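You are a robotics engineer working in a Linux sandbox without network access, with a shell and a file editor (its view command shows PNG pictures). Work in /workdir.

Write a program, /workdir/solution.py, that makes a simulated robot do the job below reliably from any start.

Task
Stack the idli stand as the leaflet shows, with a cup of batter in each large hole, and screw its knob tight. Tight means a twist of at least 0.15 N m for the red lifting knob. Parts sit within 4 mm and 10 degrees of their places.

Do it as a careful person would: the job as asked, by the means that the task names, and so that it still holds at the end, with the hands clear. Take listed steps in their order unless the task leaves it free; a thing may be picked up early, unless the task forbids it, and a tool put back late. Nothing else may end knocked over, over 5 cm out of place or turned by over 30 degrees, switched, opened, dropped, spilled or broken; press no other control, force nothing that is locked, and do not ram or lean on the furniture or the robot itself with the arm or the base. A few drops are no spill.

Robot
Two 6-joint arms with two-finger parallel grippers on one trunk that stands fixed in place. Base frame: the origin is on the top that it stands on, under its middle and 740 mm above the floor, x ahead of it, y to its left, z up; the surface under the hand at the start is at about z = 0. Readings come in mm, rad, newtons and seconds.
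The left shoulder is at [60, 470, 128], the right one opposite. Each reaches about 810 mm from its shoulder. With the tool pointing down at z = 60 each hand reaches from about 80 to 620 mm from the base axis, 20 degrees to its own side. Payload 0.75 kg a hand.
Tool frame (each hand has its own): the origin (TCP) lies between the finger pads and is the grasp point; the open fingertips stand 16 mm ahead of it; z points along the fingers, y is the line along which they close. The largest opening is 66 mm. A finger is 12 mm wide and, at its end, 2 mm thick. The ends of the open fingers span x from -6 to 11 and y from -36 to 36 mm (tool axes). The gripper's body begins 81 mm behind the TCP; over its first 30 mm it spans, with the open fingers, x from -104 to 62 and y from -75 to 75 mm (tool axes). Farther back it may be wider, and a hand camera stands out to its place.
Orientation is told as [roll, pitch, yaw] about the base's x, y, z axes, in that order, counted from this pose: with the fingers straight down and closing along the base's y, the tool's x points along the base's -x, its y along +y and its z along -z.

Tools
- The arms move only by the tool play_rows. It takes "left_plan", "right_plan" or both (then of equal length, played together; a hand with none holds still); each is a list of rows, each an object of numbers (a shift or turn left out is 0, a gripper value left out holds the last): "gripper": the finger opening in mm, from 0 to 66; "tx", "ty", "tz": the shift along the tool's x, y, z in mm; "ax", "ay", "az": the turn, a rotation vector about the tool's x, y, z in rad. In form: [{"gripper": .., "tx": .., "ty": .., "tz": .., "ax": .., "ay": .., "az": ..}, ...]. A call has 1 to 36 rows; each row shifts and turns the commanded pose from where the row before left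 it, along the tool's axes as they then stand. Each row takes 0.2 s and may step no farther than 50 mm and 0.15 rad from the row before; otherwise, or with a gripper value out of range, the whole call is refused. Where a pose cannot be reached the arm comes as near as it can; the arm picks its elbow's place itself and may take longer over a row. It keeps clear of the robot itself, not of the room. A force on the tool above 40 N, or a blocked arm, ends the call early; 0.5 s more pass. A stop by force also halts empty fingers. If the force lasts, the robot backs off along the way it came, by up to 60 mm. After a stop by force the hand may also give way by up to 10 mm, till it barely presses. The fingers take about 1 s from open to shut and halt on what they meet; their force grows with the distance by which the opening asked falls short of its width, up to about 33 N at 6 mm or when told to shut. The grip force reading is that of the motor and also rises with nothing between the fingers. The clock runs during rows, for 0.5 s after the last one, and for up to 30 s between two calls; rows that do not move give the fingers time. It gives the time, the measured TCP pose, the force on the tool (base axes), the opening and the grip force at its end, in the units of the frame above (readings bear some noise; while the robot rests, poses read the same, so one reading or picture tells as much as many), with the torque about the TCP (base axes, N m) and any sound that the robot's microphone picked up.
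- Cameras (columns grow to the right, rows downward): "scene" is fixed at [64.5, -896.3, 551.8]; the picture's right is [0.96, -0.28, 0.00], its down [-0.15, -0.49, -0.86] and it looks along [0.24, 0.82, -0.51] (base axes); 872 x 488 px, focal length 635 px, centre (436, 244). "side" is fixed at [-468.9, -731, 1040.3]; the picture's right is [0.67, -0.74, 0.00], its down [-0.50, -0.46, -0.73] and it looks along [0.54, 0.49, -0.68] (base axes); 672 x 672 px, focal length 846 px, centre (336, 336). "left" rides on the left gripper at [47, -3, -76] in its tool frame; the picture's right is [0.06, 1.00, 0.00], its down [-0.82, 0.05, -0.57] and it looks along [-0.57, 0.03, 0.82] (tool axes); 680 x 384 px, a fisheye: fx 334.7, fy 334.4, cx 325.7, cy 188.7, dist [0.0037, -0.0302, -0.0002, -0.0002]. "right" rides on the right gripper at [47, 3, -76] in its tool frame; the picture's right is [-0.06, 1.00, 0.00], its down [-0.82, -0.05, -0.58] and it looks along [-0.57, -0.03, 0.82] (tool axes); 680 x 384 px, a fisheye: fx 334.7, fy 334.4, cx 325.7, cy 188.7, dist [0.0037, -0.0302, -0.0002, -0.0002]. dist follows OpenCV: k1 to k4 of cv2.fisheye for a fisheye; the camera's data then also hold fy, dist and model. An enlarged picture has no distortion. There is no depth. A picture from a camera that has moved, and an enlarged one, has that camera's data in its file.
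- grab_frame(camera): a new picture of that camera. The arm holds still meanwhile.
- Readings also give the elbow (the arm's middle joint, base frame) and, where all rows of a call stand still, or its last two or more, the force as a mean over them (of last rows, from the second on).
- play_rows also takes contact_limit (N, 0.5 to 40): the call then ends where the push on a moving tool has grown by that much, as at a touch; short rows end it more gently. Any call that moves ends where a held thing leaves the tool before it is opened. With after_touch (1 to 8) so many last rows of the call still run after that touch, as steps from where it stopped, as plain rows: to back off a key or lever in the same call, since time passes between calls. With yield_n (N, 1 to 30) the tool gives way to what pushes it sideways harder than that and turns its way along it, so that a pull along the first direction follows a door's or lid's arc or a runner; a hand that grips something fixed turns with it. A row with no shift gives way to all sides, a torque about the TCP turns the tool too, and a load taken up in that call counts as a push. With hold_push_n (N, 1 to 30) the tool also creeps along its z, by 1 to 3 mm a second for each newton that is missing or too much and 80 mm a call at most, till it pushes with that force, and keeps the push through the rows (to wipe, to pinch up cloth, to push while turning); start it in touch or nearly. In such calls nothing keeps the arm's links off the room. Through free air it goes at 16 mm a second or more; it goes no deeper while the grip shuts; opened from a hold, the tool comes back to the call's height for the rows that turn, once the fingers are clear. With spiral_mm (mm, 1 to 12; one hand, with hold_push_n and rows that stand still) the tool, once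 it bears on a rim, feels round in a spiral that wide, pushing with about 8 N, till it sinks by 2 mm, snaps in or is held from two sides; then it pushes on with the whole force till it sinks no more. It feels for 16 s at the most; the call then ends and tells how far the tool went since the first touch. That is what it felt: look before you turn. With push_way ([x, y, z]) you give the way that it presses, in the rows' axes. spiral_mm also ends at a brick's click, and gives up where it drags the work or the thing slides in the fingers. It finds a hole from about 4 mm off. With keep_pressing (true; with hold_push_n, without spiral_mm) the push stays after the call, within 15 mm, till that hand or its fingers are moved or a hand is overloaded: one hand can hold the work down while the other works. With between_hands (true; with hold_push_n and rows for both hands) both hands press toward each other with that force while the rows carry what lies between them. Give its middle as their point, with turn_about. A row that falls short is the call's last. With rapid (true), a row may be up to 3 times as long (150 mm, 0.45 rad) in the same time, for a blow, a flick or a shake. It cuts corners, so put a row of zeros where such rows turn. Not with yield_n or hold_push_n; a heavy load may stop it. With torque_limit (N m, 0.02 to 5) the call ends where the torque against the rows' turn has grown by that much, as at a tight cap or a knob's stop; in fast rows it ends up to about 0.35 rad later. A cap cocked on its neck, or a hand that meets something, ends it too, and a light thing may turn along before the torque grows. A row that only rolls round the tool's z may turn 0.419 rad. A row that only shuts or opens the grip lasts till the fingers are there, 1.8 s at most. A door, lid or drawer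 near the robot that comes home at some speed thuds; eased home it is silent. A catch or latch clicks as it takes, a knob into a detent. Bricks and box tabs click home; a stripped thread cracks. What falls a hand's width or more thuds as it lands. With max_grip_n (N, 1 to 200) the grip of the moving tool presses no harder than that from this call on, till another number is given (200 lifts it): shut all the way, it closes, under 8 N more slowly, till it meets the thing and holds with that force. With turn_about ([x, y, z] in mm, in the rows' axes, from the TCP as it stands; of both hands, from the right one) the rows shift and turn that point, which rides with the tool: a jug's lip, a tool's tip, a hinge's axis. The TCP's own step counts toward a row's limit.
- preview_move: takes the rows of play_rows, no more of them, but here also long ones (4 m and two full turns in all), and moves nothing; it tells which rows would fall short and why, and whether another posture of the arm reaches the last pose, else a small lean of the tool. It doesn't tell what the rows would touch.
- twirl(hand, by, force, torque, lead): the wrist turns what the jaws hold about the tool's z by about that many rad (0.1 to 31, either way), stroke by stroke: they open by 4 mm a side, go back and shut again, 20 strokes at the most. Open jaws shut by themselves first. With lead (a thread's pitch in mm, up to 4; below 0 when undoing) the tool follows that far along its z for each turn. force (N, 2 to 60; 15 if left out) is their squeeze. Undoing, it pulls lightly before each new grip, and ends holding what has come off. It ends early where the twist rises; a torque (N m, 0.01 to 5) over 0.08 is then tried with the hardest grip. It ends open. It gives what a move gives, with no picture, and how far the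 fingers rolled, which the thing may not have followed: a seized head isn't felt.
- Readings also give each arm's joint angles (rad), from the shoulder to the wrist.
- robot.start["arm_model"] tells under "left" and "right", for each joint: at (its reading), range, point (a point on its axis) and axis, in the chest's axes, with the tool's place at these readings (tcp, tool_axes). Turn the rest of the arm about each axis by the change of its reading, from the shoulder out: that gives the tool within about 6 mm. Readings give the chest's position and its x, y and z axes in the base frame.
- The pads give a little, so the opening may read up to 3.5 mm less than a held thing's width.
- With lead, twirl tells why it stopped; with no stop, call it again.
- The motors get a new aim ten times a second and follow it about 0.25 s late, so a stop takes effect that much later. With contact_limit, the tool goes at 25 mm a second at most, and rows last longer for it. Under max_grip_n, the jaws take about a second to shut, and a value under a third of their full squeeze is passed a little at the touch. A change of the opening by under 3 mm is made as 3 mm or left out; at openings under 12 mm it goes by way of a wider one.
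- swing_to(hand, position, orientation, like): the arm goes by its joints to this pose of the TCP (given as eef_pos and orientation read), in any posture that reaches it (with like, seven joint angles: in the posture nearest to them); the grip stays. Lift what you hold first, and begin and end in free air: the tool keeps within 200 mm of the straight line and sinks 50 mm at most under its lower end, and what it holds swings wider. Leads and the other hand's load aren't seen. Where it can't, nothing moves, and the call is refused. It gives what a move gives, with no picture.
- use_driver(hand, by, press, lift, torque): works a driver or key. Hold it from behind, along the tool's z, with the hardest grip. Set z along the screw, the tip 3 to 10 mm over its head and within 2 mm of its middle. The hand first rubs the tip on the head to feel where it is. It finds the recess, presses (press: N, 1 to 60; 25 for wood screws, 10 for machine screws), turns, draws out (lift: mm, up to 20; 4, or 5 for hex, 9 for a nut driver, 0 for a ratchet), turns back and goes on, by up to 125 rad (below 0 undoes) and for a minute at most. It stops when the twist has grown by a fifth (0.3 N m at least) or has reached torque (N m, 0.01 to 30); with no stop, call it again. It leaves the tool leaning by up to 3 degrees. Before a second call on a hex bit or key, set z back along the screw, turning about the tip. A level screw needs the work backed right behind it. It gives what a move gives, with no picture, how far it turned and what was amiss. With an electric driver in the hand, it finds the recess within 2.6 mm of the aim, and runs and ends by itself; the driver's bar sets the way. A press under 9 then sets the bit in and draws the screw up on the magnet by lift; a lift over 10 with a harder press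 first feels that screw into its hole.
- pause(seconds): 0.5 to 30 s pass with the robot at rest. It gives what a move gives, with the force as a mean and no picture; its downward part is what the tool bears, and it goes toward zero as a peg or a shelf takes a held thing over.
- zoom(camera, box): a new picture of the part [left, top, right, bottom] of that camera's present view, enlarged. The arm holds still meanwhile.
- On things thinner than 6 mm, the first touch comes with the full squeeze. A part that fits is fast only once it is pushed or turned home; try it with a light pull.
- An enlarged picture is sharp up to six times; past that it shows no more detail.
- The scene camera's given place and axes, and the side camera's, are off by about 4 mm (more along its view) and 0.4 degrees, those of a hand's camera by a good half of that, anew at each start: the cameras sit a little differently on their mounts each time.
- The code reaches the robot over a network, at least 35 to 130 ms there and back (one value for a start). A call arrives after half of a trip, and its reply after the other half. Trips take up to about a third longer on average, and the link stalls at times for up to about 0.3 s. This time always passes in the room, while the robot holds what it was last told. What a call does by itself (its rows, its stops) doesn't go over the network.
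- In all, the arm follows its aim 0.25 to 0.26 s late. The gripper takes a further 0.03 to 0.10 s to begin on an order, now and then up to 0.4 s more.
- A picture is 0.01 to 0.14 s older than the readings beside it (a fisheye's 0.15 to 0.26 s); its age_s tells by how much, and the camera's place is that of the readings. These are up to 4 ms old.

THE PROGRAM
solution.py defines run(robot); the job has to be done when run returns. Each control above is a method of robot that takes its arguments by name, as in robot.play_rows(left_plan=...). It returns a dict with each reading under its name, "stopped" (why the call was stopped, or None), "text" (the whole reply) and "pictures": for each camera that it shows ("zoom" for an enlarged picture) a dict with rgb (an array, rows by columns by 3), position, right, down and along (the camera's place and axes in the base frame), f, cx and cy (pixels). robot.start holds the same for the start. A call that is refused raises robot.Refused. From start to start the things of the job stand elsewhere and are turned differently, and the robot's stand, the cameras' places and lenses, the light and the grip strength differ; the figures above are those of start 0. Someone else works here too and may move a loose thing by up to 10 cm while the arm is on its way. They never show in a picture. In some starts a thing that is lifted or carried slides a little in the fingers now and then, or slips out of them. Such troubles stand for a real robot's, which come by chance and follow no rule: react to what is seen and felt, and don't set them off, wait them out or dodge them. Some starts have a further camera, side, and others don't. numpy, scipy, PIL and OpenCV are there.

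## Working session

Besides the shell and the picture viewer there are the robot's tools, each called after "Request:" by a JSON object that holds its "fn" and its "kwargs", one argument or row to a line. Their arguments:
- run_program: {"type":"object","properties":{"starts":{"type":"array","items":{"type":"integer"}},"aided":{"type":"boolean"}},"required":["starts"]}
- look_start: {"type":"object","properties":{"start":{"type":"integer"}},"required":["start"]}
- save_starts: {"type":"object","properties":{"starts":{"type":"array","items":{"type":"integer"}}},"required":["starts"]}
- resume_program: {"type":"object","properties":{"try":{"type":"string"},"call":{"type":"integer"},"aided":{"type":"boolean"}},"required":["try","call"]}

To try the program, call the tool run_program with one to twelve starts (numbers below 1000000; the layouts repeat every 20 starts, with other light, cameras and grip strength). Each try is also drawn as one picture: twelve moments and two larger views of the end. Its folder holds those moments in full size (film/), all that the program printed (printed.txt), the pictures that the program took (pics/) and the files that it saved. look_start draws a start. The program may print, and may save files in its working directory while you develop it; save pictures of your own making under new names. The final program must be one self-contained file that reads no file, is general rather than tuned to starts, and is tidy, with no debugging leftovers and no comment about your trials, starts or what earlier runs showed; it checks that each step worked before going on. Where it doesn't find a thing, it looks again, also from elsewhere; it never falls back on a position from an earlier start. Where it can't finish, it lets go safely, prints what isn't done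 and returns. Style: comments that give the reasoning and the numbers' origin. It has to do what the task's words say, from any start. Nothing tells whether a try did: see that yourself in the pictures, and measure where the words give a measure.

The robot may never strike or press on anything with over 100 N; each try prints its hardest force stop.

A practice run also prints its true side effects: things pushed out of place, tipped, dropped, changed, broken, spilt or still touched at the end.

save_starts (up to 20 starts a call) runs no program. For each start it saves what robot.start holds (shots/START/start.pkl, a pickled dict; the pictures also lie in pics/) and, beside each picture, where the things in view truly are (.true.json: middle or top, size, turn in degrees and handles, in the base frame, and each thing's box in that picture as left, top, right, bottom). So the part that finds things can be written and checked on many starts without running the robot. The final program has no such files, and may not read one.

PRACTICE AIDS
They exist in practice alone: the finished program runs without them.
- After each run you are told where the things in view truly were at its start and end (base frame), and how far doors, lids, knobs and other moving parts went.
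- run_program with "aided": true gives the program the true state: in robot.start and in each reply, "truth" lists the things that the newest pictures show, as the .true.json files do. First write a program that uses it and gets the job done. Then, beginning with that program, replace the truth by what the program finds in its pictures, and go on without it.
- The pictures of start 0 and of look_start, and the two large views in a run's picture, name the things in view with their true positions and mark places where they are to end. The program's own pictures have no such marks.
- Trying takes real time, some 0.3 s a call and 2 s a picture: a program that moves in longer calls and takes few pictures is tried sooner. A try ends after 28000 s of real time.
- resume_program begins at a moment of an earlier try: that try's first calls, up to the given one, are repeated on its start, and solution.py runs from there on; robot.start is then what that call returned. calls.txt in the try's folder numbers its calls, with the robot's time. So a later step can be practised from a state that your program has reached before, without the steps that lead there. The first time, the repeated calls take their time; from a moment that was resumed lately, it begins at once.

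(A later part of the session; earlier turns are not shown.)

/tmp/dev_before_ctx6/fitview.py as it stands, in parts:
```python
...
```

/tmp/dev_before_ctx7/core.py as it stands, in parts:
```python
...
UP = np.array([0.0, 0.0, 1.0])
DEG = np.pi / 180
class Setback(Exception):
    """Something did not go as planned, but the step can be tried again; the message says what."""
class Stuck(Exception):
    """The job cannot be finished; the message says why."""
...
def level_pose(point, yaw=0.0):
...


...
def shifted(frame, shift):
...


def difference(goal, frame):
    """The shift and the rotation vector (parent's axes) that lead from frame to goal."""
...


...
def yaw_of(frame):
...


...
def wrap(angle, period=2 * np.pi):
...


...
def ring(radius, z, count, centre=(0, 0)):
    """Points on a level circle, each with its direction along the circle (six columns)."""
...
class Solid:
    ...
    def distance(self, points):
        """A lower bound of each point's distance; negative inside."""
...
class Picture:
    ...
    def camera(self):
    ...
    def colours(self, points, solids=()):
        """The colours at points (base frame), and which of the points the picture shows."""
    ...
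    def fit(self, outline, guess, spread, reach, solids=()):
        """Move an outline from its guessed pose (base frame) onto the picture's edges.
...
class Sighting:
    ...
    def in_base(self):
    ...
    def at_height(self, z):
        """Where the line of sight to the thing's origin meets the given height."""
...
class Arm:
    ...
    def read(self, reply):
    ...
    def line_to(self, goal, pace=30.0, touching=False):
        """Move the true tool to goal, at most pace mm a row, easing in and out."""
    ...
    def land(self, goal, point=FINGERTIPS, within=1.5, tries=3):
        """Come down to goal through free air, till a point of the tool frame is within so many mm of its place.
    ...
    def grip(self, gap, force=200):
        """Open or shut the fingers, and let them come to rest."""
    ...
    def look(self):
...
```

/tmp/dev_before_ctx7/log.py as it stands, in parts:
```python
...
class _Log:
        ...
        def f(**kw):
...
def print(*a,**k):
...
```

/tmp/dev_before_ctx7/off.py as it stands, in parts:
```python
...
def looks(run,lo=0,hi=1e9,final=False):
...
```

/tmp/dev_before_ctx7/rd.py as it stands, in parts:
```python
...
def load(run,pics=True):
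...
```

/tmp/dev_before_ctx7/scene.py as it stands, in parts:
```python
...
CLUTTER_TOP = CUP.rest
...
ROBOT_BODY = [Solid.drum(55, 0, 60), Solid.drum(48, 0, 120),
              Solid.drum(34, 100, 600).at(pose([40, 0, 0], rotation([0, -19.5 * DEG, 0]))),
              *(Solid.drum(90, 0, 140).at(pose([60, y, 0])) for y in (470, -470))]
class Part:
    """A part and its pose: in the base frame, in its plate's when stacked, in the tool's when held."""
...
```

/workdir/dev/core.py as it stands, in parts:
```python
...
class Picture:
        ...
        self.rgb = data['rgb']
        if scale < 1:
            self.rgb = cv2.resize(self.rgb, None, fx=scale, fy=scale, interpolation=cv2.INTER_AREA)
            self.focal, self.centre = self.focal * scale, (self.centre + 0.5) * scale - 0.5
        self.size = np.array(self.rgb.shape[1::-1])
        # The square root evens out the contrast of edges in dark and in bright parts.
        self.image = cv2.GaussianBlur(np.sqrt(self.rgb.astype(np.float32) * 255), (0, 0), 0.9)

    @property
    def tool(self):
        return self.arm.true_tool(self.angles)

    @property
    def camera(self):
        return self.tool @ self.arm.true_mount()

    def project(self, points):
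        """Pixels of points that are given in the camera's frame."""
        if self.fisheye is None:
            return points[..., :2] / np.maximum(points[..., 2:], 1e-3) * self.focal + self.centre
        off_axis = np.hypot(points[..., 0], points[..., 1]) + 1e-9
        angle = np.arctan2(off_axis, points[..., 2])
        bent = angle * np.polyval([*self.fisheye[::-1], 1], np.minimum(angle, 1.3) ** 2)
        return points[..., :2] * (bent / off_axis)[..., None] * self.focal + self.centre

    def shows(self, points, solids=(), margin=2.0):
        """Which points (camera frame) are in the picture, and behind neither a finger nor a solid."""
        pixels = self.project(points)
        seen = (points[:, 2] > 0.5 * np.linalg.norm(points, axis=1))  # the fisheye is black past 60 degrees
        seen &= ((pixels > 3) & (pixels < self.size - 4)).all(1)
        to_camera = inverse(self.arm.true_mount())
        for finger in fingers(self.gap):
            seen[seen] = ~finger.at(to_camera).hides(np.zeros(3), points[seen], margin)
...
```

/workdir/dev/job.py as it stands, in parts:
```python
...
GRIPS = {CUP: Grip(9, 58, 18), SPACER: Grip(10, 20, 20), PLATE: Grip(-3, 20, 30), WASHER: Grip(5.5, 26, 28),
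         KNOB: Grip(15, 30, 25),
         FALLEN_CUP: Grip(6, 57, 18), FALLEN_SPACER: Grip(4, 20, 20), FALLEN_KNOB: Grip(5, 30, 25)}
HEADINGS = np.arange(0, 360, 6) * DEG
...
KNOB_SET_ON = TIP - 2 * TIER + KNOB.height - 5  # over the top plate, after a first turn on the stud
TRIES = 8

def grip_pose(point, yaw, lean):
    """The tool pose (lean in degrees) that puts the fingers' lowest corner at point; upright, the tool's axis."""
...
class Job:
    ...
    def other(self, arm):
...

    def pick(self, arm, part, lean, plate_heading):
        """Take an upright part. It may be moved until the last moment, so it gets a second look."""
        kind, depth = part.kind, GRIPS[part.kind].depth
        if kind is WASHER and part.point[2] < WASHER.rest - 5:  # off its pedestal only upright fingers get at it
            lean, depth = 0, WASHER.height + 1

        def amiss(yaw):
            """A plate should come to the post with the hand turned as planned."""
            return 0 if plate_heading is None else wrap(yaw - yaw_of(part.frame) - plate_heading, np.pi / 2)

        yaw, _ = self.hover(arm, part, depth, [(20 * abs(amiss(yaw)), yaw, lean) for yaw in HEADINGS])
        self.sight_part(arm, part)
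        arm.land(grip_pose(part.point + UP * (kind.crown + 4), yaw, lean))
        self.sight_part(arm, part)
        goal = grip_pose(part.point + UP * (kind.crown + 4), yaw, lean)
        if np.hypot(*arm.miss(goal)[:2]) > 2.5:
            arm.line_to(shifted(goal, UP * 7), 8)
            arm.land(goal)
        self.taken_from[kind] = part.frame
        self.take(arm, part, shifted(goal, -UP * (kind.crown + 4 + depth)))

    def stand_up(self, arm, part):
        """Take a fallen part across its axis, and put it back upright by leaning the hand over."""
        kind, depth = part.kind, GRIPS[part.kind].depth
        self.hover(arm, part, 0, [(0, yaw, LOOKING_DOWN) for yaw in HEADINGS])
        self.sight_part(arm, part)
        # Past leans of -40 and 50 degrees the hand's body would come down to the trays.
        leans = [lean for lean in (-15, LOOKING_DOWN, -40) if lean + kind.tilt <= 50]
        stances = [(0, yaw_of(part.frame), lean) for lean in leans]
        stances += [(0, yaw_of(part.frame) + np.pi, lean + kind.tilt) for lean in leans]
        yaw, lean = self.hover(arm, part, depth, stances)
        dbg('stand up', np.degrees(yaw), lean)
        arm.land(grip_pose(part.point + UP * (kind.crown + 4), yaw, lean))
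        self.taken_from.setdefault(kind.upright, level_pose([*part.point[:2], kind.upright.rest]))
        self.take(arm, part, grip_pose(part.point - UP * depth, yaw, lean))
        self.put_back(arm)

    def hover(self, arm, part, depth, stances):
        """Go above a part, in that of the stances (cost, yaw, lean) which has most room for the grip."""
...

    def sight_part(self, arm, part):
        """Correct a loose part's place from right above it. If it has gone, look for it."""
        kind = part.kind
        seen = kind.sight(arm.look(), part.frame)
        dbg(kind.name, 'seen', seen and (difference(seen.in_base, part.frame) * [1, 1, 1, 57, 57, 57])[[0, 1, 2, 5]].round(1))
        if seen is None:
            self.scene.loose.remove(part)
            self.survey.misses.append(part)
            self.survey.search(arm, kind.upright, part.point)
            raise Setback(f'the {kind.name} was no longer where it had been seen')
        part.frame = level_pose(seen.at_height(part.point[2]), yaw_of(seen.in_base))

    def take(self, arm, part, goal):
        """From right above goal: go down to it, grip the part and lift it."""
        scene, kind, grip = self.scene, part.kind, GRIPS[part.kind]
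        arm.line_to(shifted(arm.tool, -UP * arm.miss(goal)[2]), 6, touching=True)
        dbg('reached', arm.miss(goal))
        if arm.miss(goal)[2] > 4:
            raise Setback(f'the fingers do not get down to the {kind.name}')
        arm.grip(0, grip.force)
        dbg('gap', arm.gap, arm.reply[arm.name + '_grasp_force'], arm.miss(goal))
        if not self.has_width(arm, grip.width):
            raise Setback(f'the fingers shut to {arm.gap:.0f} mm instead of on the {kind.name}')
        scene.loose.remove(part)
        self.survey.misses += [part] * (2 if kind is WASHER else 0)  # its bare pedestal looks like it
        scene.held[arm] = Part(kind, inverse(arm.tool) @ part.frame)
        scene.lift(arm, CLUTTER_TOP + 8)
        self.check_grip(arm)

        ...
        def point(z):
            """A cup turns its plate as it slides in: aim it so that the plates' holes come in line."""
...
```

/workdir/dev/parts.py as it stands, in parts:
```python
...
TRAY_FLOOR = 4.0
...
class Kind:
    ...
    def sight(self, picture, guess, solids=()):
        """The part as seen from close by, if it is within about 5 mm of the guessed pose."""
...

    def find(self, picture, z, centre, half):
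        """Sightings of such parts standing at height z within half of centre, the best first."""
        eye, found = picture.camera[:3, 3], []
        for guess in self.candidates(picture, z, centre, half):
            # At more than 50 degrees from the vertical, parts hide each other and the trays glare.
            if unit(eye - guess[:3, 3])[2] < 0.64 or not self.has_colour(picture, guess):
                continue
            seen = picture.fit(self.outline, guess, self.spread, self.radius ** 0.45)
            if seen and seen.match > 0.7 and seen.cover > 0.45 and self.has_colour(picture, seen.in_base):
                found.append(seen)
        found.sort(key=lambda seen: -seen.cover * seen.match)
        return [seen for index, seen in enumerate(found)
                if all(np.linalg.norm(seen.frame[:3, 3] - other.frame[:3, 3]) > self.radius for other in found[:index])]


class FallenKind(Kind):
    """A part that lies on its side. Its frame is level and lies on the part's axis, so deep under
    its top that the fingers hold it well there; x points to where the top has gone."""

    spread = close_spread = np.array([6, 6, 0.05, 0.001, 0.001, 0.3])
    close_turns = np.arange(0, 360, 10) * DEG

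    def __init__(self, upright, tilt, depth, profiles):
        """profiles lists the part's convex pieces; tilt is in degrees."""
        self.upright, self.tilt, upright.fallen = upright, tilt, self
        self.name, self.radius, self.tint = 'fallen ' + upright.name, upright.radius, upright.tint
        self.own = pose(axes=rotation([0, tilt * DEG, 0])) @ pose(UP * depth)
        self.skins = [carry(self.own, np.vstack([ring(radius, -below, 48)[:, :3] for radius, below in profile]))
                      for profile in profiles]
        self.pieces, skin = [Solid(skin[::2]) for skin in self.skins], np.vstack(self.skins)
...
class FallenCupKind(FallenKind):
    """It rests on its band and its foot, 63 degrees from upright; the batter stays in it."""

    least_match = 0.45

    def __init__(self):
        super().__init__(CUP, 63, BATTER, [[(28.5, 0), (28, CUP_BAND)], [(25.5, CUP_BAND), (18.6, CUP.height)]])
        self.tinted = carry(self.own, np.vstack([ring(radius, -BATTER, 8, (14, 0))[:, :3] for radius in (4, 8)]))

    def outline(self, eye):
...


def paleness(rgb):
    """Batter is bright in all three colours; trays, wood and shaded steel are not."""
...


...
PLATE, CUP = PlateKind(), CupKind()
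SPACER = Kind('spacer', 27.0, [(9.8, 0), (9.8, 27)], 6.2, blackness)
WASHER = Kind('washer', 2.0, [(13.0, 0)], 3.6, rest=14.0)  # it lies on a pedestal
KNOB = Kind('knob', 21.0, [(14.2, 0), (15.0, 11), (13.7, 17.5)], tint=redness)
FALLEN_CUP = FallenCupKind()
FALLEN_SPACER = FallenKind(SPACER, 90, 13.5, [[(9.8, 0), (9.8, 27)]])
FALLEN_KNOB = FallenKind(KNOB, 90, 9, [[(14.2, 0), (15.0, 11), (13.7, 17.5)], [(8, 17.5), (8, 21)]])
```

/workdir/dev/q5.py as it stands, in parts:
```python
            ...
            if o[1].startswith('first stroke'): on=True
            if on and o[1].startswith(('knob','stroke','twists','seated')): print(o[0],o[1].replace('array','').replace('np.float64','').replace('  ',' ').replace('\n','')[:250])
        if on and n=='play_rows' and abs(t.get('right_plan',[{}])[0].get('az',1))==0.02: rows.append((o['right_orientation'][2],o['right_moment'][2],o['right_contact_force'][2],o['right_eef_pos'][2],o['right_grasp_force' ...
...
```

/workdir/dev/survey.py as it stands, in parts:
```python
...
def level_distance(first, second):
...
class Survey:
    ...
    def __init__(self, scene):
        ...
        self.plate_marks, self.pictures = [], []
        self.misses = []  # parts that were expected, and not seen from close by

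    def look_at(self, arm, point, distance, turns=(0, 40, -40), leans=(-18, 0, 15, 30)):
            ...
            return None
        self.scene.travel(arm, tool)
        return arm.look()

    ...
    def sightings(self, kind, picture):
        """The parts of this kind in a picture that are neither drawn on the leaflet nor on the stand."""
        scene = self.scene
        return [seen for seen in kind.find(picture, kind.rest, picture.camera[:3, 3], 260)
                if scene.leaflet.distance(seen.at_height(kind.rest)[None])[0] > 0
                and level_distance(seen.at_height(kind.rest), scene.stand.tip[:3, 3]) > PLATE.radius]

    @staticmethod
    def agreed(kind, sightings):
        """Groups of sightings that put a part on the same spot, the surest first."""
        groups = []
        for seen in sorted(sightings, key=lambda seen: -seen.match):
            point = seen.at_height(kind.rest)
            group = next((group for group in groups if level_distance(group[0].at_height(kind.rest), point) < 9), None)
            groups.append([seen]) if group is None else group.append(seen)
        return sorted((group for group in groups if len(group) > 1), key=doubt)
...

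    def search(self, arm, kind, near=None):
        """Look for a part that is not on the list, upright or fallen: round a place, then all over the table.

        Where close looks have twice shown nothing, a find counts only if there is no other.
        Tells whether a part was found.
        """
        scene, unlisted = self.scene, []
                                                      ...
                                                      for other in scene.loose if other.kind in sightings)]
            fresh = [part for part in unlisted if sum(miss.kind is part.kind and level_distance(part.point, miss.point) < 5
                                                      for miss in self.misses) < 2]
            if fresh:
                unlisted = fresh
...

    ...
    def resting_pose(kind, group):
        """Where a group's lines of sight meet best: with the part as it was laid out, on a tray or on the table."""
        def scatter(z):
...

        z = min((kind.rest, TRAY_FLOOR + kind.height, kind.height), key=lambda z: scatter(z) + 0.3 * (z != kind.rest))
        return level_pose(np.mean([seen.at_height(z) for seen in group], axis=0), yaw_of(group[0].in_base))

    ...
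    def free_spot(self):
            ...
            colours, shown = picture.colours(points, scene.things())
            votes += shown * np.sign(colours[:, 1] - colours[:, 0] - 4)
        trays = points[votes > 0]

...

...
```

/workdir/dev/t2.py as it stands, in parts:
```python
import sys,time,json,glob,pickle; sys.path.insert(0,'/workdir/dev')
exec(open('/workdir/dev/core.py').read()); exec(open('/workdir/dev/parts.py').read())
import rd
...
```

```bash
cd /workdir && python3 dev/fitview.py 018_start30 0.9 3 132 134 139 146 148 150 && cp pics/m.png pics/m1.png; python3 dev/fitview.py 018_start23 0.9 3 163 229 246 252 271 287; python3 -c "
import cv2,numpy as np
a=cv2.imread('pics/m1.png');b=cv2.imread('pics/m.png');cv2.imwrite('pics/m.png',np.vstack([a,b]))"; python3 - <<'E'
import sys; sys.path.insert(0,'/workdir/dev'); import rd,numpy as np
for run,lo,hi in (('018_start30',128,150),('018_start23',120,160)):
  for n,kw,o in rd.load('/workdir/runs/'+run,False):
    if n!='note' and lo<=o['n']<=hi:
        T=[t for t in (o.get('truth') or []) if isinstance(t,dict) and any(w in t['name'] for w in('tray','washer','holed'))]
        print(o['n'],n,o.get('right_eef_pos'),o.get('right_contact_force'),o.get('right_finger_gap'),[(t['name'][:7],t.get('centre')) for t in T][:3])
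E
```

```text
128 grab_frame None None None [('holed i', [411.0, -240.0, 13.0]), ('holed i', [287.0, -435.0, 13.0])]
129 play_rows [276.2, -476.9, 225.4] [4.5, 1.6, 1.4] 65.9 [('holed i', [411.0, -240.0, 13.0]), ('holed i', [287.0, -435.0, 13.0])]
130 grab_frame None None None [('holed i', [411.0, -240.0, 13.0]), ('holed i', [287.0, -435.0, 13.0])]
131 play_rows [431.6, -365.8, 67.3] [-4.1, -2.4, -0.1] 65.9 [('holed i', [411.0, -240.0, 13.0]), ('holed i', [287.0, -435.0, 13.0])]
132 grab_frame None None None [('holed i', [411.0, -240.0, 13.0]), ('holed i', [287.0, -435.0, 13.0])]
133 play_rows [430.9, -362.9, 28.4] [0.9, 0.5, 1.5] 65.9 [('holed i', [411.0, -240.0, 13.0]), ('holed i', [287.0, -435.0, 13.0])]
134 grab_frame None None None [('holed i', [411.0, -240.0, 13.0]), ('holed i', [287.0, -435.0, 13.0])]
135 play_rows [431.3, -362.5, 20.8] [0.9, 0.7, 2.0] 65.9 [('holed i', [411.0, -240.0, 13.0]), ('holed i', [287.0, -435.0, 13.0])]
136 play_rows [430.5, -363.1, 20.3] [0.9, -1.0, 5.9] 23.8 [('holed i', [421.0, -227.0, 13.0]), ('holed i', [302.0, -425.0, 13.0])]
137 play_rows [430.5, -363.1, 20.3] [0.8, -0.7, 5.8] 23.8 [('holed i', [421.0, -227.0, 13.0]), ('holed i', [302.0, -425.0, 13.0])]
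138 play_rows [430.5, -363.9, 64.2] [0.0, 0.3, -2.7] 23.8 [('holed i', [421.0, -227.0, 13.0]), ('holed i', [302.0, -425.0, 13.0])]
139 grab_frame None None None [('holed i', [421.0, -227.0, 13.0]), ('holed i', [302.0, -425.0, 13.0])]
140 play_rows [430.3, -363.1, 66.9] [0.7, -0.9, -3.4] 23.8 [('holed i', [421.0, -227.0, 13.0]), ('holed i', [302.0, -425.0, 13.0])]
141 play_rows [430.2, -361.5, 21.4] [1.4, 1.1, 2.3] 23.8 [('holed i', [421.0, -227.0, 13.0]), ('holed i', [302.0, -425.0, 13.0])]
142 play_rows [430.0, -361.9, 20.5] [-0.2, -1.4, 3.4] 65.9 [('holed i', [421.0, -227.0, 13.0]), ('holed i', [302.0, -425.0, 13.0])]
143 play_rows [430.0, -361.8, 20.5] [0.6, -0.6, 4.5] 65.9 [('holed i', [421.0, -227.0, 13.0]), ('holed i', [302.0, -425.0, 13.0])]
144 play_rows [430.6, -361.6, 49.7] [0.0, 0.3, -3.2] 65.9 [('holed i', [421.0, -227.0, 13.0]), ('holed i', [302.0, -425.0, 13.0])]
145 play_rows [431.1, -362.2, 62.6] [1.1, 0.2, -3.5] 65.9 [('holed i', [421.0, -227.0, 13.0]), ('holed i', [302.0, -425.0, 13.0])]
146 play_rows [430.5, -362.6, 77.6] [-0.4, 0.0, -2.3] 65.9 [('holed i', [421.0, -227.0, 13.0]), ('holed i', [302.0, -425.0, 13.0])]
147 play_rows [233.4, -194.8, 61.5] [3.8, 3.6, -1.1] 65.9 [('holed i', [421.0, -227.0, 13.0]), ('holed i', [302.0, -425.0, 13.0])]
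148 grab_frame None None None [('holed i', [421.0, -227.0, 13.0]), ('holed i', [302.0, -425.0, 13.0])]
149 play_rows [232.3, -194.0, 239.4] [-1.6, -3.5, -3.2] 65.9 [('holed i', [421.0, -227.0, 13.0]), ('holed i', [302.0, -425.0, 13.0])]
150 grab_frame None None None [('holed i', [421.0, -227.0, 13.0]), ('holed i', [302.0, -425.0, 13.0])]
120 play_rows [425.7, -360.1, 214.5] [1.0, 1.2, -1.1] 65.9 [('holed i', [426.0, -225.0, 13.0]), ('holed i', [282.0, -405.0, 13.0])]
121 grab_frame None None None [('holed i', [426.0, -225.0, 13.0]), ('holed i', [282.0, -405.0, 13.0])]
122 play_rows [436.1, -363.4, 216.9] [5.7, 2.0, 2.1] 65.9 [('holed i', [426.0, -225.0, 13.0]), ('holed i', [282.0, -405.0, 13.0])]
123 grab_frame None None None [('holed i', [426.0, -225.0, 13.0]), ('holed i', [282.0, -405.0, 13.0])]
124 play_rows [433.4, -354.1, 61.5] [0.1, 0.1, 1.6] 65.9 [('holed i', [426.0, -225.0, 13.0]), ('holed i', [282.0, -405.0, 13.0])]
125 grab_frame None None None [('holed i', [426.0, -225.0, 13.0]), ('holed i', [282.0, -405.0, 13.0])]
126 play_rows [433.8, -353.5, 20.1] [-1.1, -1.7, 6.8] 65.8 [('holed i', [426.0, -225.0, 13.0]), ('holed i', [282.0, -405.0, 13.0])]
127 grab_frame None None None [('holed i', [426.0, -225.0, 13.0]), ('holed i', [282.0, -405.0, 13.0])]
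128 play_rows [435.0, -353.2, 19.6] [-3.7, -1.4, 22.4] 65.9 [('holed i', [427.0, -225.0, 13.0]), ('holed i', [283.0, -405.0, 13.0])]
129 play_rows [435.0, -353.2, 19.6] [-3.4, -2.2, 23.3] 65.9 [('holed i', [427.0, -225.0, 13.0]), ('holed i', [283.0, -405.0, 13.0])]
130 play_rows [435.0, -353.1, 19.7] [-3.7, -2.9, 23.3] 65.9 [('holed i', [427.0, -225.0, 13.0]), ('holed i', [283.0, -405.0, 13.0])]
131 play_rows [435.5, -353.2, 55.3] [0.7, 0.1, -3.3] 65.9 [('holed i', [427.0, -225.0, 13.0]), ('holed i', [283.0, -405.0, 13.0])]
132 play_rows [434.1, -353.0, 60.1] [1.1, -0.4, -2.5] 65.9 [('holed i', [427.0, -225.0, 13.0]), ('holed i', [283.0, -405.0, 13.0])]
133 grab_frame None None None [('holed i', [427.0, -225.0, 13.0]), ('holed i', [283.0, -405.0, 13.0])]
134 play_rows [433.8, -353.0, 20.4] [-1.8, -2.0, 4.8] 65.8 [('holed i', [427.0, -225.0, 13.0]), ('holed i', [283.0, -405.0, 13.0])]
135 grab_frame None None None [('holed i', [427.0, -225.0, 13.0]), ('holed i', [283.0, -405.0, 13.0])]
136 play_rows [434.0, -352.8, 20.3] [-3.7, -0.8, 21.9] 65.9 [('holed i', [427.0, -225.0, 13.0]), ('holed i', [283.0, -405.0, 13.0])]
137 play_rows [434.0, -352.7, 20.3] [-3.2, -1.1, 20.8] 65.9 [('holed i', [427.0, -225.0, 13.0]), ('holed i', [283.0, -405.0, 13.0])]
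138 play_rows [434.0, -352.7, 20.3] [-2.7, -2.9, 21.7] 65.9 [('holed i', [427.0, -225.0, 13.0]), ('holed i', [283.0, -405.0, 13.0])]
139 play_rows [434.1, -352.9, 56.6] [-0.4, 0.0, -2.4] 65.9 [('holed i', [427.0, -225.0, 13.0]), ('holed i', [283.0, -405.0, 13.0])]
140 play_rows [434.6, -352.3, 61.2] [-0.3, -0.3, -3.2] 65.9 [('holed i', [427.0, -225.0, 13.0]), ('holed i', [283.0, -405.0, 13.0])]
141 grab_frame None None None [('holed i', [427.0, -225.0, 13.0]), ('holed i', [283.0, -405.0, 13.0])]
142 play_rows [433.4, -351.5, 19.9] [-1.6, 0.8, 4.5] 65.9 [('holed i', [427.0, -225.0, 13.0]), ('holed i', [283.0, -405.0, 13.0])]
143 grab_frame None None None [('holed i', [427.0, -225.0, 13.0]), ('holed i', [283.0, -405.0, 13.0])]
144 play_rows [433.8, -351.5, 19.7] [-2.5, -0.6, 19.7] 65.9 [('holed i', [427.0, -224.0, 13.0]), ('holed i', [283.0, -405.0, 13.0])]
145 play_rows [433.9, -352.6, 55.0] [0.8, 0.4, -3.1] 65.9 [('holed i', [427.0, -224.0, 13.0]), ('holed i', [283.0, -405.0, 13.0])]
146 play_rows [433.9, -352.6, 69.7] [-0.6, 0.6, -3.3] 65.9 [('holed i', [427.0, -224.0, 13.0]), ('holed i', [283.0, -405.0, 13.0])]
147 play_rows [260.3, -148.9, 63.4] [-1.7, -4.8, 0.6] 65.9 [('holed i', [427.0, -224.0, 13.0]), ('holed i', [283.0, -405.0, 13.0])]
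148 grab_frame None None None [('holed i', [427.0, -224.0, 13.0]), ('holed i', [283.0, -405.0, 13.0])]
149 play_rows [258.6, -147.4, 48.2] [-0.6, -0.6, 1.1] 65.9 [('holed i', [427.0, -224.0, 13.0]), ('holed i', [283.0, -405.0, 13.0])]
150 grab_frame None None None [('holed i', [427.0, -224.0, 13.0]), ('holed i', [283.0, -405.0, 13.0])]
151 play_rows [258.3, -147.4, 34.1] [0.5, 0.7, 0.8] 65.9 [('holed i', [427.0, -224.0, 13.0]), ('holed i', [283.0, -405.0, 13.0])]
152 play_rows [257.9, -147.9, 32.7] [1.2, 2.0, 4.4] 18.2 [('holed i', [427.0, -224.0, 13.0]), ('holed i', [283.0, -405.0, 13.0])]
153 play_rows [257.9, -147.9, 32.7] [0.8, 1.3, 3.6] 18.2 [('holed i', [427.0, -224.0, 13.0]), ('holed i', [283.0, -405.0, 13.0])]
154 play_rows [257.8, -147.4, 76.4] [0.7, 0.0, -3.3] 18.2 [('holed i', [427.0, -224.0, 13.0]), ('holed i', [283.0, -405.0, 13.0])]
155 play_rows [264.5, -147.4, 82.9] [1.8, 5.2, -1.0] 18.2 [('holed i', [427.0, -224.0, 13.0]), ('holed i', [283.0, -405.0, 13.0])]
156 play_rows [265.0, -148.0, 83.0] [1.1, 0.1, 0.8] 65.9 [('holed i', [427.0, -224.0, 13.0]), ('holed i', [283.0, -405.0, 13.0])]
157 play_rows [265.0, -148.0, 83.0] [1.0, 0.3, -0.6] 65.9 [('holed i', [427.0, -224.0, 13.0]), ('holed i', [283.0, -405.0, 13.0])]
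158 play_rows [266.8, -156.7, 233.5] [-1.6, -5.1, -2.6] 65.9 [('holed i', [427.0, -224.0, 13.0]), ('holed i', [283.0, -405.0, 13.0])]
159 grab_frame None None None [('holed i', [427.0, -224.0, 13.0]), ('holed i', [283.0, -405.0, 13.0])]
160 play_rows [272.3, -151.1, 232.1] [2.8, 5.3, 2.2] 65.9 [('holed i', [427.0, -224.0, 13.0]), ('holed i', [283.0, -405.0, 13.0])]
```

View /workdir/pics/m.png

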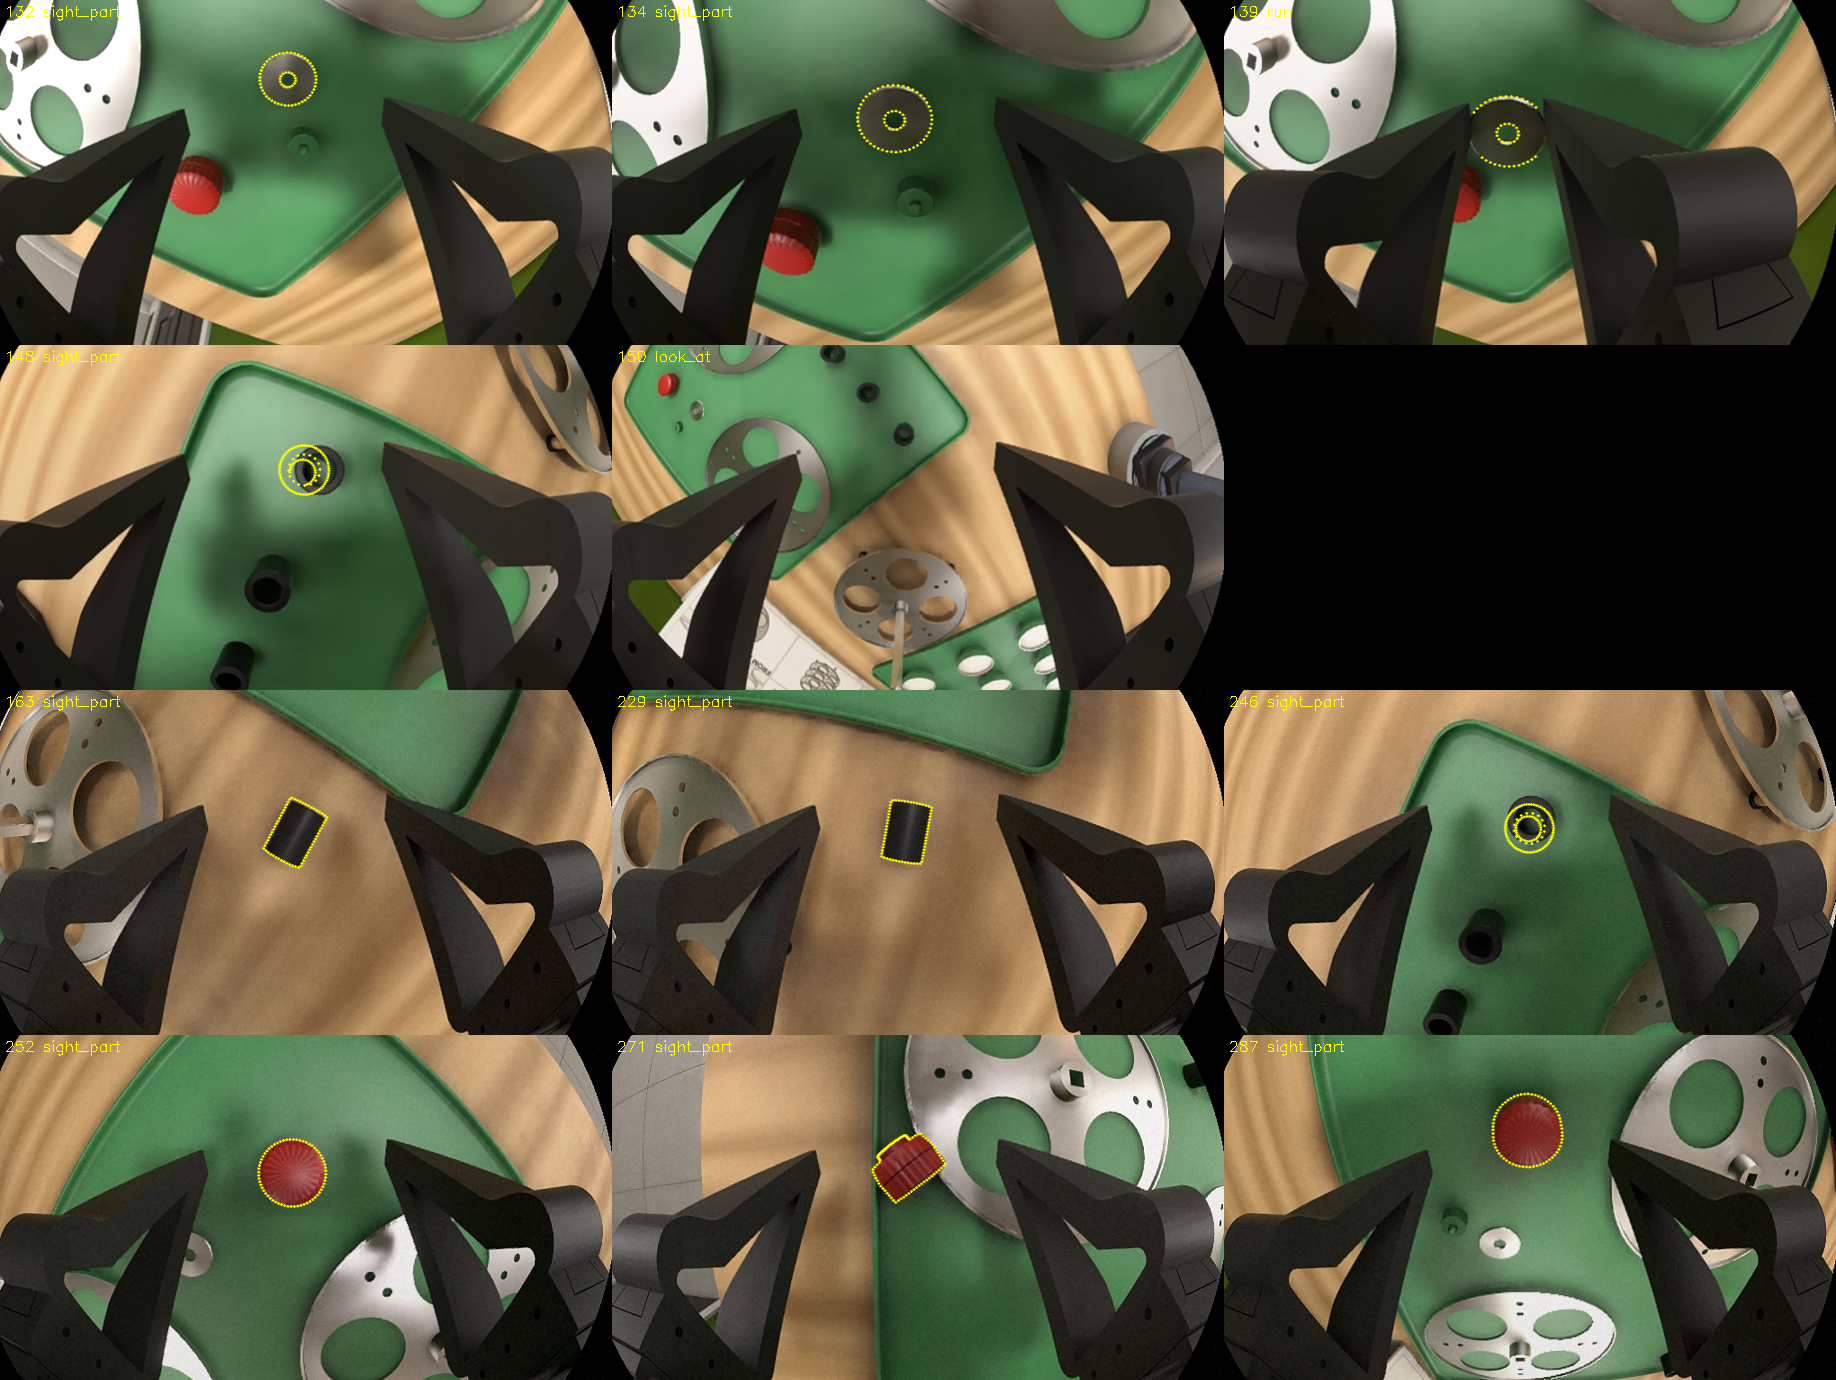

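```bash
cd /workdir && python3 - <<'E'
s=open('dev/parts.py').read()
s=s.replace('''    def find(self, picture, z, centre, half):''','''    @property
    def rests(self):
        """The heights that its frame can have: as it is laid out, on a tray, or on the bare table."""
        return sorted({self.rest, TRAY_FLOOR + self.height, self.height})

    def sight_resting(self, picture, guess):
        """A loose part's pose from close by. Its apparent size tells on what it rests."""
        eye, fits = picture.camera[:3, 3], []
        for z in self.rests:
            along_sight = (guess[:3, 3] - eye) * (z - guess[2, 3]) / (guess[2, 3] - eye[2])
            seen = self.sight(picture, shifted(guess, along_sight))
            if seen:
                merit = seen.match - 0.05 * abs(seen.in_base[2, 3] - z) + 0.03 * (z == self.rest)
                fits.append((merit, level_pose(seen.at_height(z), yaw_of(seen.in_base))))
        return max(fits, key=lambda fit: fit[0])[1] if fits else None

    def find(self, picture, z, centre, half):''')
s=s.replace('''    close_turns = np.arange(0, 360, 10) * DEG
''','''    close_turns, least_match = np.arange(0, 360, 10) * DEG, 0.5
''').replace('''    least_match = 0.45

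    def __init__(self):
        super().__init__(CUP, 63''','''    def __init__(self):
        super().__init__(CUP, 63''')
open('dev/parts.py','w').write(s)

s=open('dev/survey.py').read()
s=s.replace("z = min((kind.rest, TRAY_FLOOR + kind.height, kind.height), key=lambda z: scatter(z) + 0.3 * (z != kind.rest))","z = min(kind.rests, key=lambda z: scatter(z) + 0.5 * (z != kind.rest))")
s=s.replace('''        """Where a group's lines of sight meet best: with the part as it was laid out, on a tray or on the table."""''','''        """Where a group's lines of sight meet best."""''')
s=s.replace('''        """The parts of this kind in a picture that are neither drawn on the leaflet nor on the stand."""''','''        """The parts of this kind in a picture, except what belongs to the leaflet, the robot or the stand."""''')
s=s.replace('''                if scene.leaflet.distance(seen.at_height(kind.rest)[None])[0] > 0
''','''                if all(solid.distance(seen.at_height(kind.rest)[None])[0] > 0 for solid in [scene.leaflet, *ROBOT_BODY])
''')
s=s.replace('''            fresh = [part for part in unlisted if sum(miss.kind is part.kind and level_distance(part.point, miss.point) < 5
                                                      for miss in self.misses) < 2]
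''','''            fresh = [part for part in unlisted if not self.is_doubtful(part)]
''')
s=s.replace('''    def search(self, arm, kind, near=None):
        """Look for a part that is not on the list, upright or fallen: round a place, then all over the table.

        Where close looks have twice shown nothing, a find counts only if there is no other.
        Tells whether a part was found.
        """''','''    def is_doubtful(self, part):
        return sum(miss.kind is part.kind and level_distance(part.point, miss.point) < 5 for miss in self.misses) > 1

    def search(self, arm, kind, near=None):
        """Look for a part that is not on the list, upright or fallen: round a place, then all over the table.

        Tells whether one was found. A doubtful find counts only if there is no other.
        """''')
s=s.replace("self.misses = []  # parts that were expected, and not seen from close by","self.misses = []  # parts that were not there at a close look, or that the hand could not get at")
open('dev/survey.py','w').write(s)

s=open('dev/job.py').read()
s=s.replace('''        scene = self.scene
        while scene.held[arm] is None:
            if not any(part.kind.upright is kind for part in scene.loose):
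                self.survey.search(arm, kind)
            part = min((part for part in scene.loose if part.kind.upright is kind), default=None,
                       key=lambda part: level_distance(part.point, scene.stand.tip[:3, 3]))
            if part is None:
                raise Stuck(f'no {kind.name} is left to be found')
            if part.kind is kind:
                self.pick(arm, part, lean, plate_heading)
            else:
                self.stand_up(arm, part)
''','''        scene, survey = self.scene, self.survey
        while scene.held[arm] is None:
            if all(survey.is_doubtful(part) for part in scene.loose if part.kind.upright is kind):
                survey.search(arm, kind)
            part = min((part for part in scene.loose if part.kind.upright is kind), default=None,
                       key=lambda part: (survey.is_doubtful(part), level_distance(part.point, scene.stand.tip[:3, 3])))
            if part is None:
                raise Stuck(f'no {kind.name} is left to be found')
            try:
                if part.kind is kind:
                    self.pick(arm, part, lean, plate_heading)
                else:
                    self.stand_up(arm, part)
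            except Setback:
                survey.misses.append(Part(part.kind, part.frame))
                raise
''')
old=s[s.index("    def pick(self"):s.index("    def stand_up(self")]
new='''    def pick(self, arm, part, lean, plate_heading):
        """Take an upright part. It may be moved until the last moment, so it gets a second look."""
        kind, depth = part.kind, GRIPS[part.kind].depth

        def amiss(yaw):
            """A plate should come to the post with the hand turned as planned."""
            return 0 if plate_heading is None else wrap(yaw - yaw_of(part.frame) - plate_heading, np.pi / 2)

        def at(z):
            return grip_pose(part.point + UP * z, yaw, lean)

        yaw, _ = self.hover(arm, part, depth, [(20 * abs(amiss(yaw)), yaw, lean) for yaw in HEADINGS])
        self.sight_part(arm, part)
        lies_flat = kind is WASHER and part.point[2] < WASHER.rest - 5
        if lies_flat:  # off its pedestal, only upright fingers that touch the ground get at it
            lean, depth = 0, WASHER.height + 0.5
            scene_travel(arm, at(CLUTTER_TOP + 10))
        arm.land(at(kind.crown + 4))
        self.sight_part(arm, part)
        if lies_flat:  # as they shut they drag the tray, so their way is kept short
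            arm.grip(GRIPS[kind].width + 9)
        if np.hypot(*arm.miss(at(0))[:2]) > 2.5:
            arm.line_to(at(kind.crown + 11), 8)
            arm.land(at(kind.crown + 4))
        self.taken_from[kind] = part.frame
        self.take(arm, part, at(-depth))

'''.replace('scene_travel','self.scene.travel')
s=s.replace(old,new)
old=s[s.index("    def sight_part(self"):s.index("    def take(self")]
new='''    def sight_part(self, arm, part):
        """Correct a loose part's place from right above it. If it has gone, look for it."""
        frame = part.kind.sight_resting(arm.look(), part.frame)
        dbg(part.kind.name, 'seen', frame is not None and (difference(frame, part.frame) * [1, 1, 1, 57, 57, 57])[[0, 1, 2, 5]].round(1))
        if frame is None:
            self.scene.loose.remove(part)
            self.survey.search(arm, part.kind.upright, part.point)
            raise Setback(f'the {part.kind.name} was no longer where it had been seen')
        part.frame = frame

'''
s=s.replace(old,new)
s=s.replace("TRIES = 8","TRIES = 12")
open('dev/job.py','w').write(s)
E
cat > dev/s6.py <<'E'
exec(open('/workdir/dev/off.py').read())
def dbg(*a): pass
import collections
D=collections.defaultdict(list)
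for run in sys.argv[1:]:
    pr={o[0]:o[1] for n,t,o in rd.load('/workdir/runs/'+run,False) if n=='note' and t=='print' and o[1].startswith('  sight')}
    for p in looks(run):
        if p.who[-1]!='sight_part' or not p.fits: continue
        name=pr[p.n][8:].split(' (')[0]; k={x.name:x for x in (CUP,PLATE,SPACER,WASHER,KNOB,FALLEN_CUP,FALLEN_SPACER,FALLEN_KNOB)}[name]
        g=p.fits[0]['guess']; t=time.time(); f=k.sight_resting(p,g)
        r=None if f is None else round(f[2,3]-k.rest,1); D[name].append(r)
        if r!=0 and name!='cup' or 'fallen' in name or name=='washer' and run.startswith('018'): print(run,p.n,name,'guess z',g[2,3].round(1),'->',f is not None and f[:3,3].round(1),round(time.time()-t,1))
for k,v in D.items(): print(k,collections.Counter(v))
E
python3 dev/s6.py 018_start20 018_start23 018_start26 018_start30 017_start27 017_start29 | sed 's/np.float64//g'
```

```text
018_start20 111 washer guess z 14.0 -> [ 467.1 -356.7   14. ] 0.1
018_start20 113 washer guess z 14.0 -> [ 467.1 -356.4   14. ] 0.1
018_start20 126 washer guess z 6.0 -> [ 441.4 -336.2    2. ] 0.1
018_start20 128 washer guess z 6.0 -> [ 442.  -335.9    2. ] 0.1
018_start20 148 knob guess z 25.0 -> False 0.1
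018_start23 110 washer guess z 14.0 -> [ 455.5 -376.7   14. ] 0.1
018_start23 112 washer guess z 14.0 -> [ 455.6 -376.5   14. ] 0.1
018_start23 125 washer guess z 2.0 -> [ 431.4 -354.     2. ] 0.1
018_start23 127 washer guess z 2.0 -> [ 432.1 -353.2    2. ] 0.1
018_start23 133 washer guess z 2.0 -> [ 432.1 -353.8    2. ] 0.1
018_start23 135 washer guess z 2.0 -> [ 432.8 -352.8    2. ] 0.1
018_start23 141 washer guess z 2.0 -> [ 432.4 -353.8    2. ] 0.1
018_start23 143 washer guess z 2.0 -> [ 433.  -352.9    2. ] 0.1
018_start23 163 fallen spacer guess z 13.8 -> [263.1 -70.1   9.8] 0.3
018_start23 171 fallen spacer guess z 13.8 -> [263.2 -70.    9.8] 0.3
018_start23 229 fallen spacer guess z 9.8 -> [262.8 -70.    9.8] 0.4
018_start23 271 fallen knob guess z 19.0 -> [ 326.1 -488.8   15. ] 0.4
018_start26 97 fallen knob guess z 15.0 -> [ 409.9 -430.1   19. ] 0.4
018_start26 130 washer guess z 13.9 -> [ 468. -397.   14.] 0.1
018_start26 132 washer guess z 13.9 -> [ 467.9 -397.2   14. ] 0.1
018_start26 147 washer guess z 2.0 -> [ 442.1 -377.7    6. ] 0.1
018_start26 149 washer guess z 2.0 -> [ 443.2 -380.1    2. ] 0.1
018_start26 155 washer guess z 2.0 -> [ 441.9 -377.5    6. ] 0.1
018_start26 159 washer guess z 2.0 -> [ 443.2 -380.     2. ] 0.1
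018_start26 165 washer guess z 2.0 -> [ 442.1 -377.4    6. ] 0.1
018_start26 168 washer guess z 2.0 -> [ 443.2 -380.2    2. ] 0.1
018_start30 67 spacer guess z 31.0 -> [ 230.9 -188.3   27. ] 0.1
018_start30 113 washer guess z 13.9 -> [ 453.3 -386.4   14. ] 0.1
018_start30 115 washer guess z 13.9 -> [ 453.5 -386.3   14. ] 0.1
018_start30 132 washer guess z 6.0 -> [ 428.3 -366.7    2. ] 0.1
018_start30 134 washer guess z 6.0 -> [ 427.4 -364.9    6. ] 0.1
018_start30 154 knob guess z 25.0 -> False 0.1
spacer Counter({(0.0): 30, (-4.0): 1})
knob Counter({(0.0): 26, None: 2})
washer Counter({(-12.0): 12, (0.0): 10, (-8.0): 4})
cup Counter({(0.0): 56, None: 1})
fallen spacer Counter({(-4.0): 3})
fallen knob Counter({(-4.0): 1, (0.0): 1})
plate Counter({(0.0): 4})
```

```bash
cd /workdir && python3 - <<'E'
s=open('dev/parts.py').read()
old=s[s.index("    def sight_resting"):s.index("    def find(self")]
new='''    def sight_resting(self, picture, guess):
        """A loose part's pose from close by. Its apparent size and the colour round it tell what it rests on."""
        ground, shown = picture.colours(ring(self.radius + 9, 0, 24, guess[:2, 3])[:, :3])
        on_table = 2 * np.count_nonzero(is_green(ground) & shown) < np.count_nonzero(shown)
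        eye, fits = picture.camera[:3, 3], []
        for z in self.rests:
            seen = self.sight(picture, shifted(guess, (guess[:3, 3] - eye) * (z - guess[2, 3]) / (guess[2, 3] - eye[2])))
            if seen:
                merit = seen.match - 0.05 * abs(seen.in_base[2, 3] - z) + 0.17 * ((z == self.height) == on_table)
                fits.append((merit, level_pose(seen.at_height(z), yaw_of(seen.in_base))))
        return max(fits, key=lambda fit: fit[0])[1] if fits else None

'''
s=s.replace(old,new)
s=s.replace('''def paleness(rgb):''','''def is_green(rgb):
    """The trays are; the wood and the steel are not."""
    return rgb[..., 1] > rgb[..., 0] + 4


def paleness(rgb):''')
open('dev/parts.py','w').write(s)
s=open('dev/survey.py').read()
s=s.replace("votes += shown * np.sign(colours[:, 1] - colours[:, 0] - 4)","votes += shown * np.where(is_green(colours), 1, -1)")
open('dev/survey.py','w').write(s)
E
python3 dev/s6.py 018_start20 018_start23 018_start26 018_start30 017_start27 017_start29 | sed 's/np.float64//g' | grep -v "14. \]"; python3 mont.py pics/m.png 5 380 $(for s in $(seq 0 19); do echo shots/$s/pics/000_right.png; done)
```

```text
018_start20 126 washer guess z 6.0 -> [ 440.9 -337.5    6. ] 0.1
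018_start20 128 washer guess z 6.0 -> [ 442.1 -338.2    6. ] 0.1
018_start20 148 knob guess z 25.0 -> False 0.1
018_start23 125 washer guess z 2.0 -> [ 430.9 -355.4    6. ] 0.1
018_start23 127 washer guess z 2.0 -> [ 432.1 -353.2    2. ] 0.1
018_start23 133 washer guess z 2.0 -> [ 431.6 -355.2    6. ] 0.1
018_start23 135 washer guess z 2.0 -> [ 432.8 -352.8    2. ] 0.1
018_start23 141 washer guess z 2.0 -> [ 432.1 -355.1    6. ] 0.1
018_start23 143 washer guess z 2.0 -> [ 432.4 -355.1    6. ] 0.1
018_start23 163 fallen spacer guess z 13.8 -> [263.1 -70.1   9.8] 0.3
018_start23 171 fallen spacer guess z 13.8 -> [263.2 -70.    9.8] 0.3
018_start23 229 fallen spacer guess z 9.8 -> [262.8 -70.    9.8] 0.3
018_start23 271 fallen knob guess z 19.0 -> [ 326.9 -489.    19. ] 0.4
018_start26 97 fallen knob guess z 15.0 -> [ 409.9 -430.1   19. ] 0.4
018_start26 130 washer guess z 13.9 -> [ 468. -397.   14.] 0.1
018_start26 147 washer guess z 2.0 -> [ 442.1 -377.7    6. ] 0.1
018_start26 149 washer guess z 2.0 -> [ 441.9 -377.7    6. ] 0.1
018_start26 155 washer guess z 2.0 -> [ 441.9 -377.5    6. ] 0.1
018_start26 159 washer guess z 2.0 -> [ 442.5 -377.7    6. ] 0.1
018_start26 165 washer guess z 2.0 -> [ 442.1 -377.4    6. ] 0.1
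018_start26 168 washer guess z 2.0 -> [ 442.1 -377.7    6. ] 0.1
018_start30 132 washer guess z 6.0 -> [ 427.4 -365.     6. ] 0.1
018_start30 134 washer guess z 6.0 -> [ 427.4 -364.9    6. ] 0.1
018_start30 154 knob guess z 25.0 -> False 0.1
spacer Counter({(0.0): 31})
knob Counter({(0.0): 26, None: 2})
washer Counter({(-8.0): 14, (0.0): 10, (-12.0): 2})
cup Counter({(0.0): 56, None: 1})
fallen spacer Counter({(-4.0): 3})
fallen knob Counter({(0.0): 2})
plate Counter({(0.0): 4})
```

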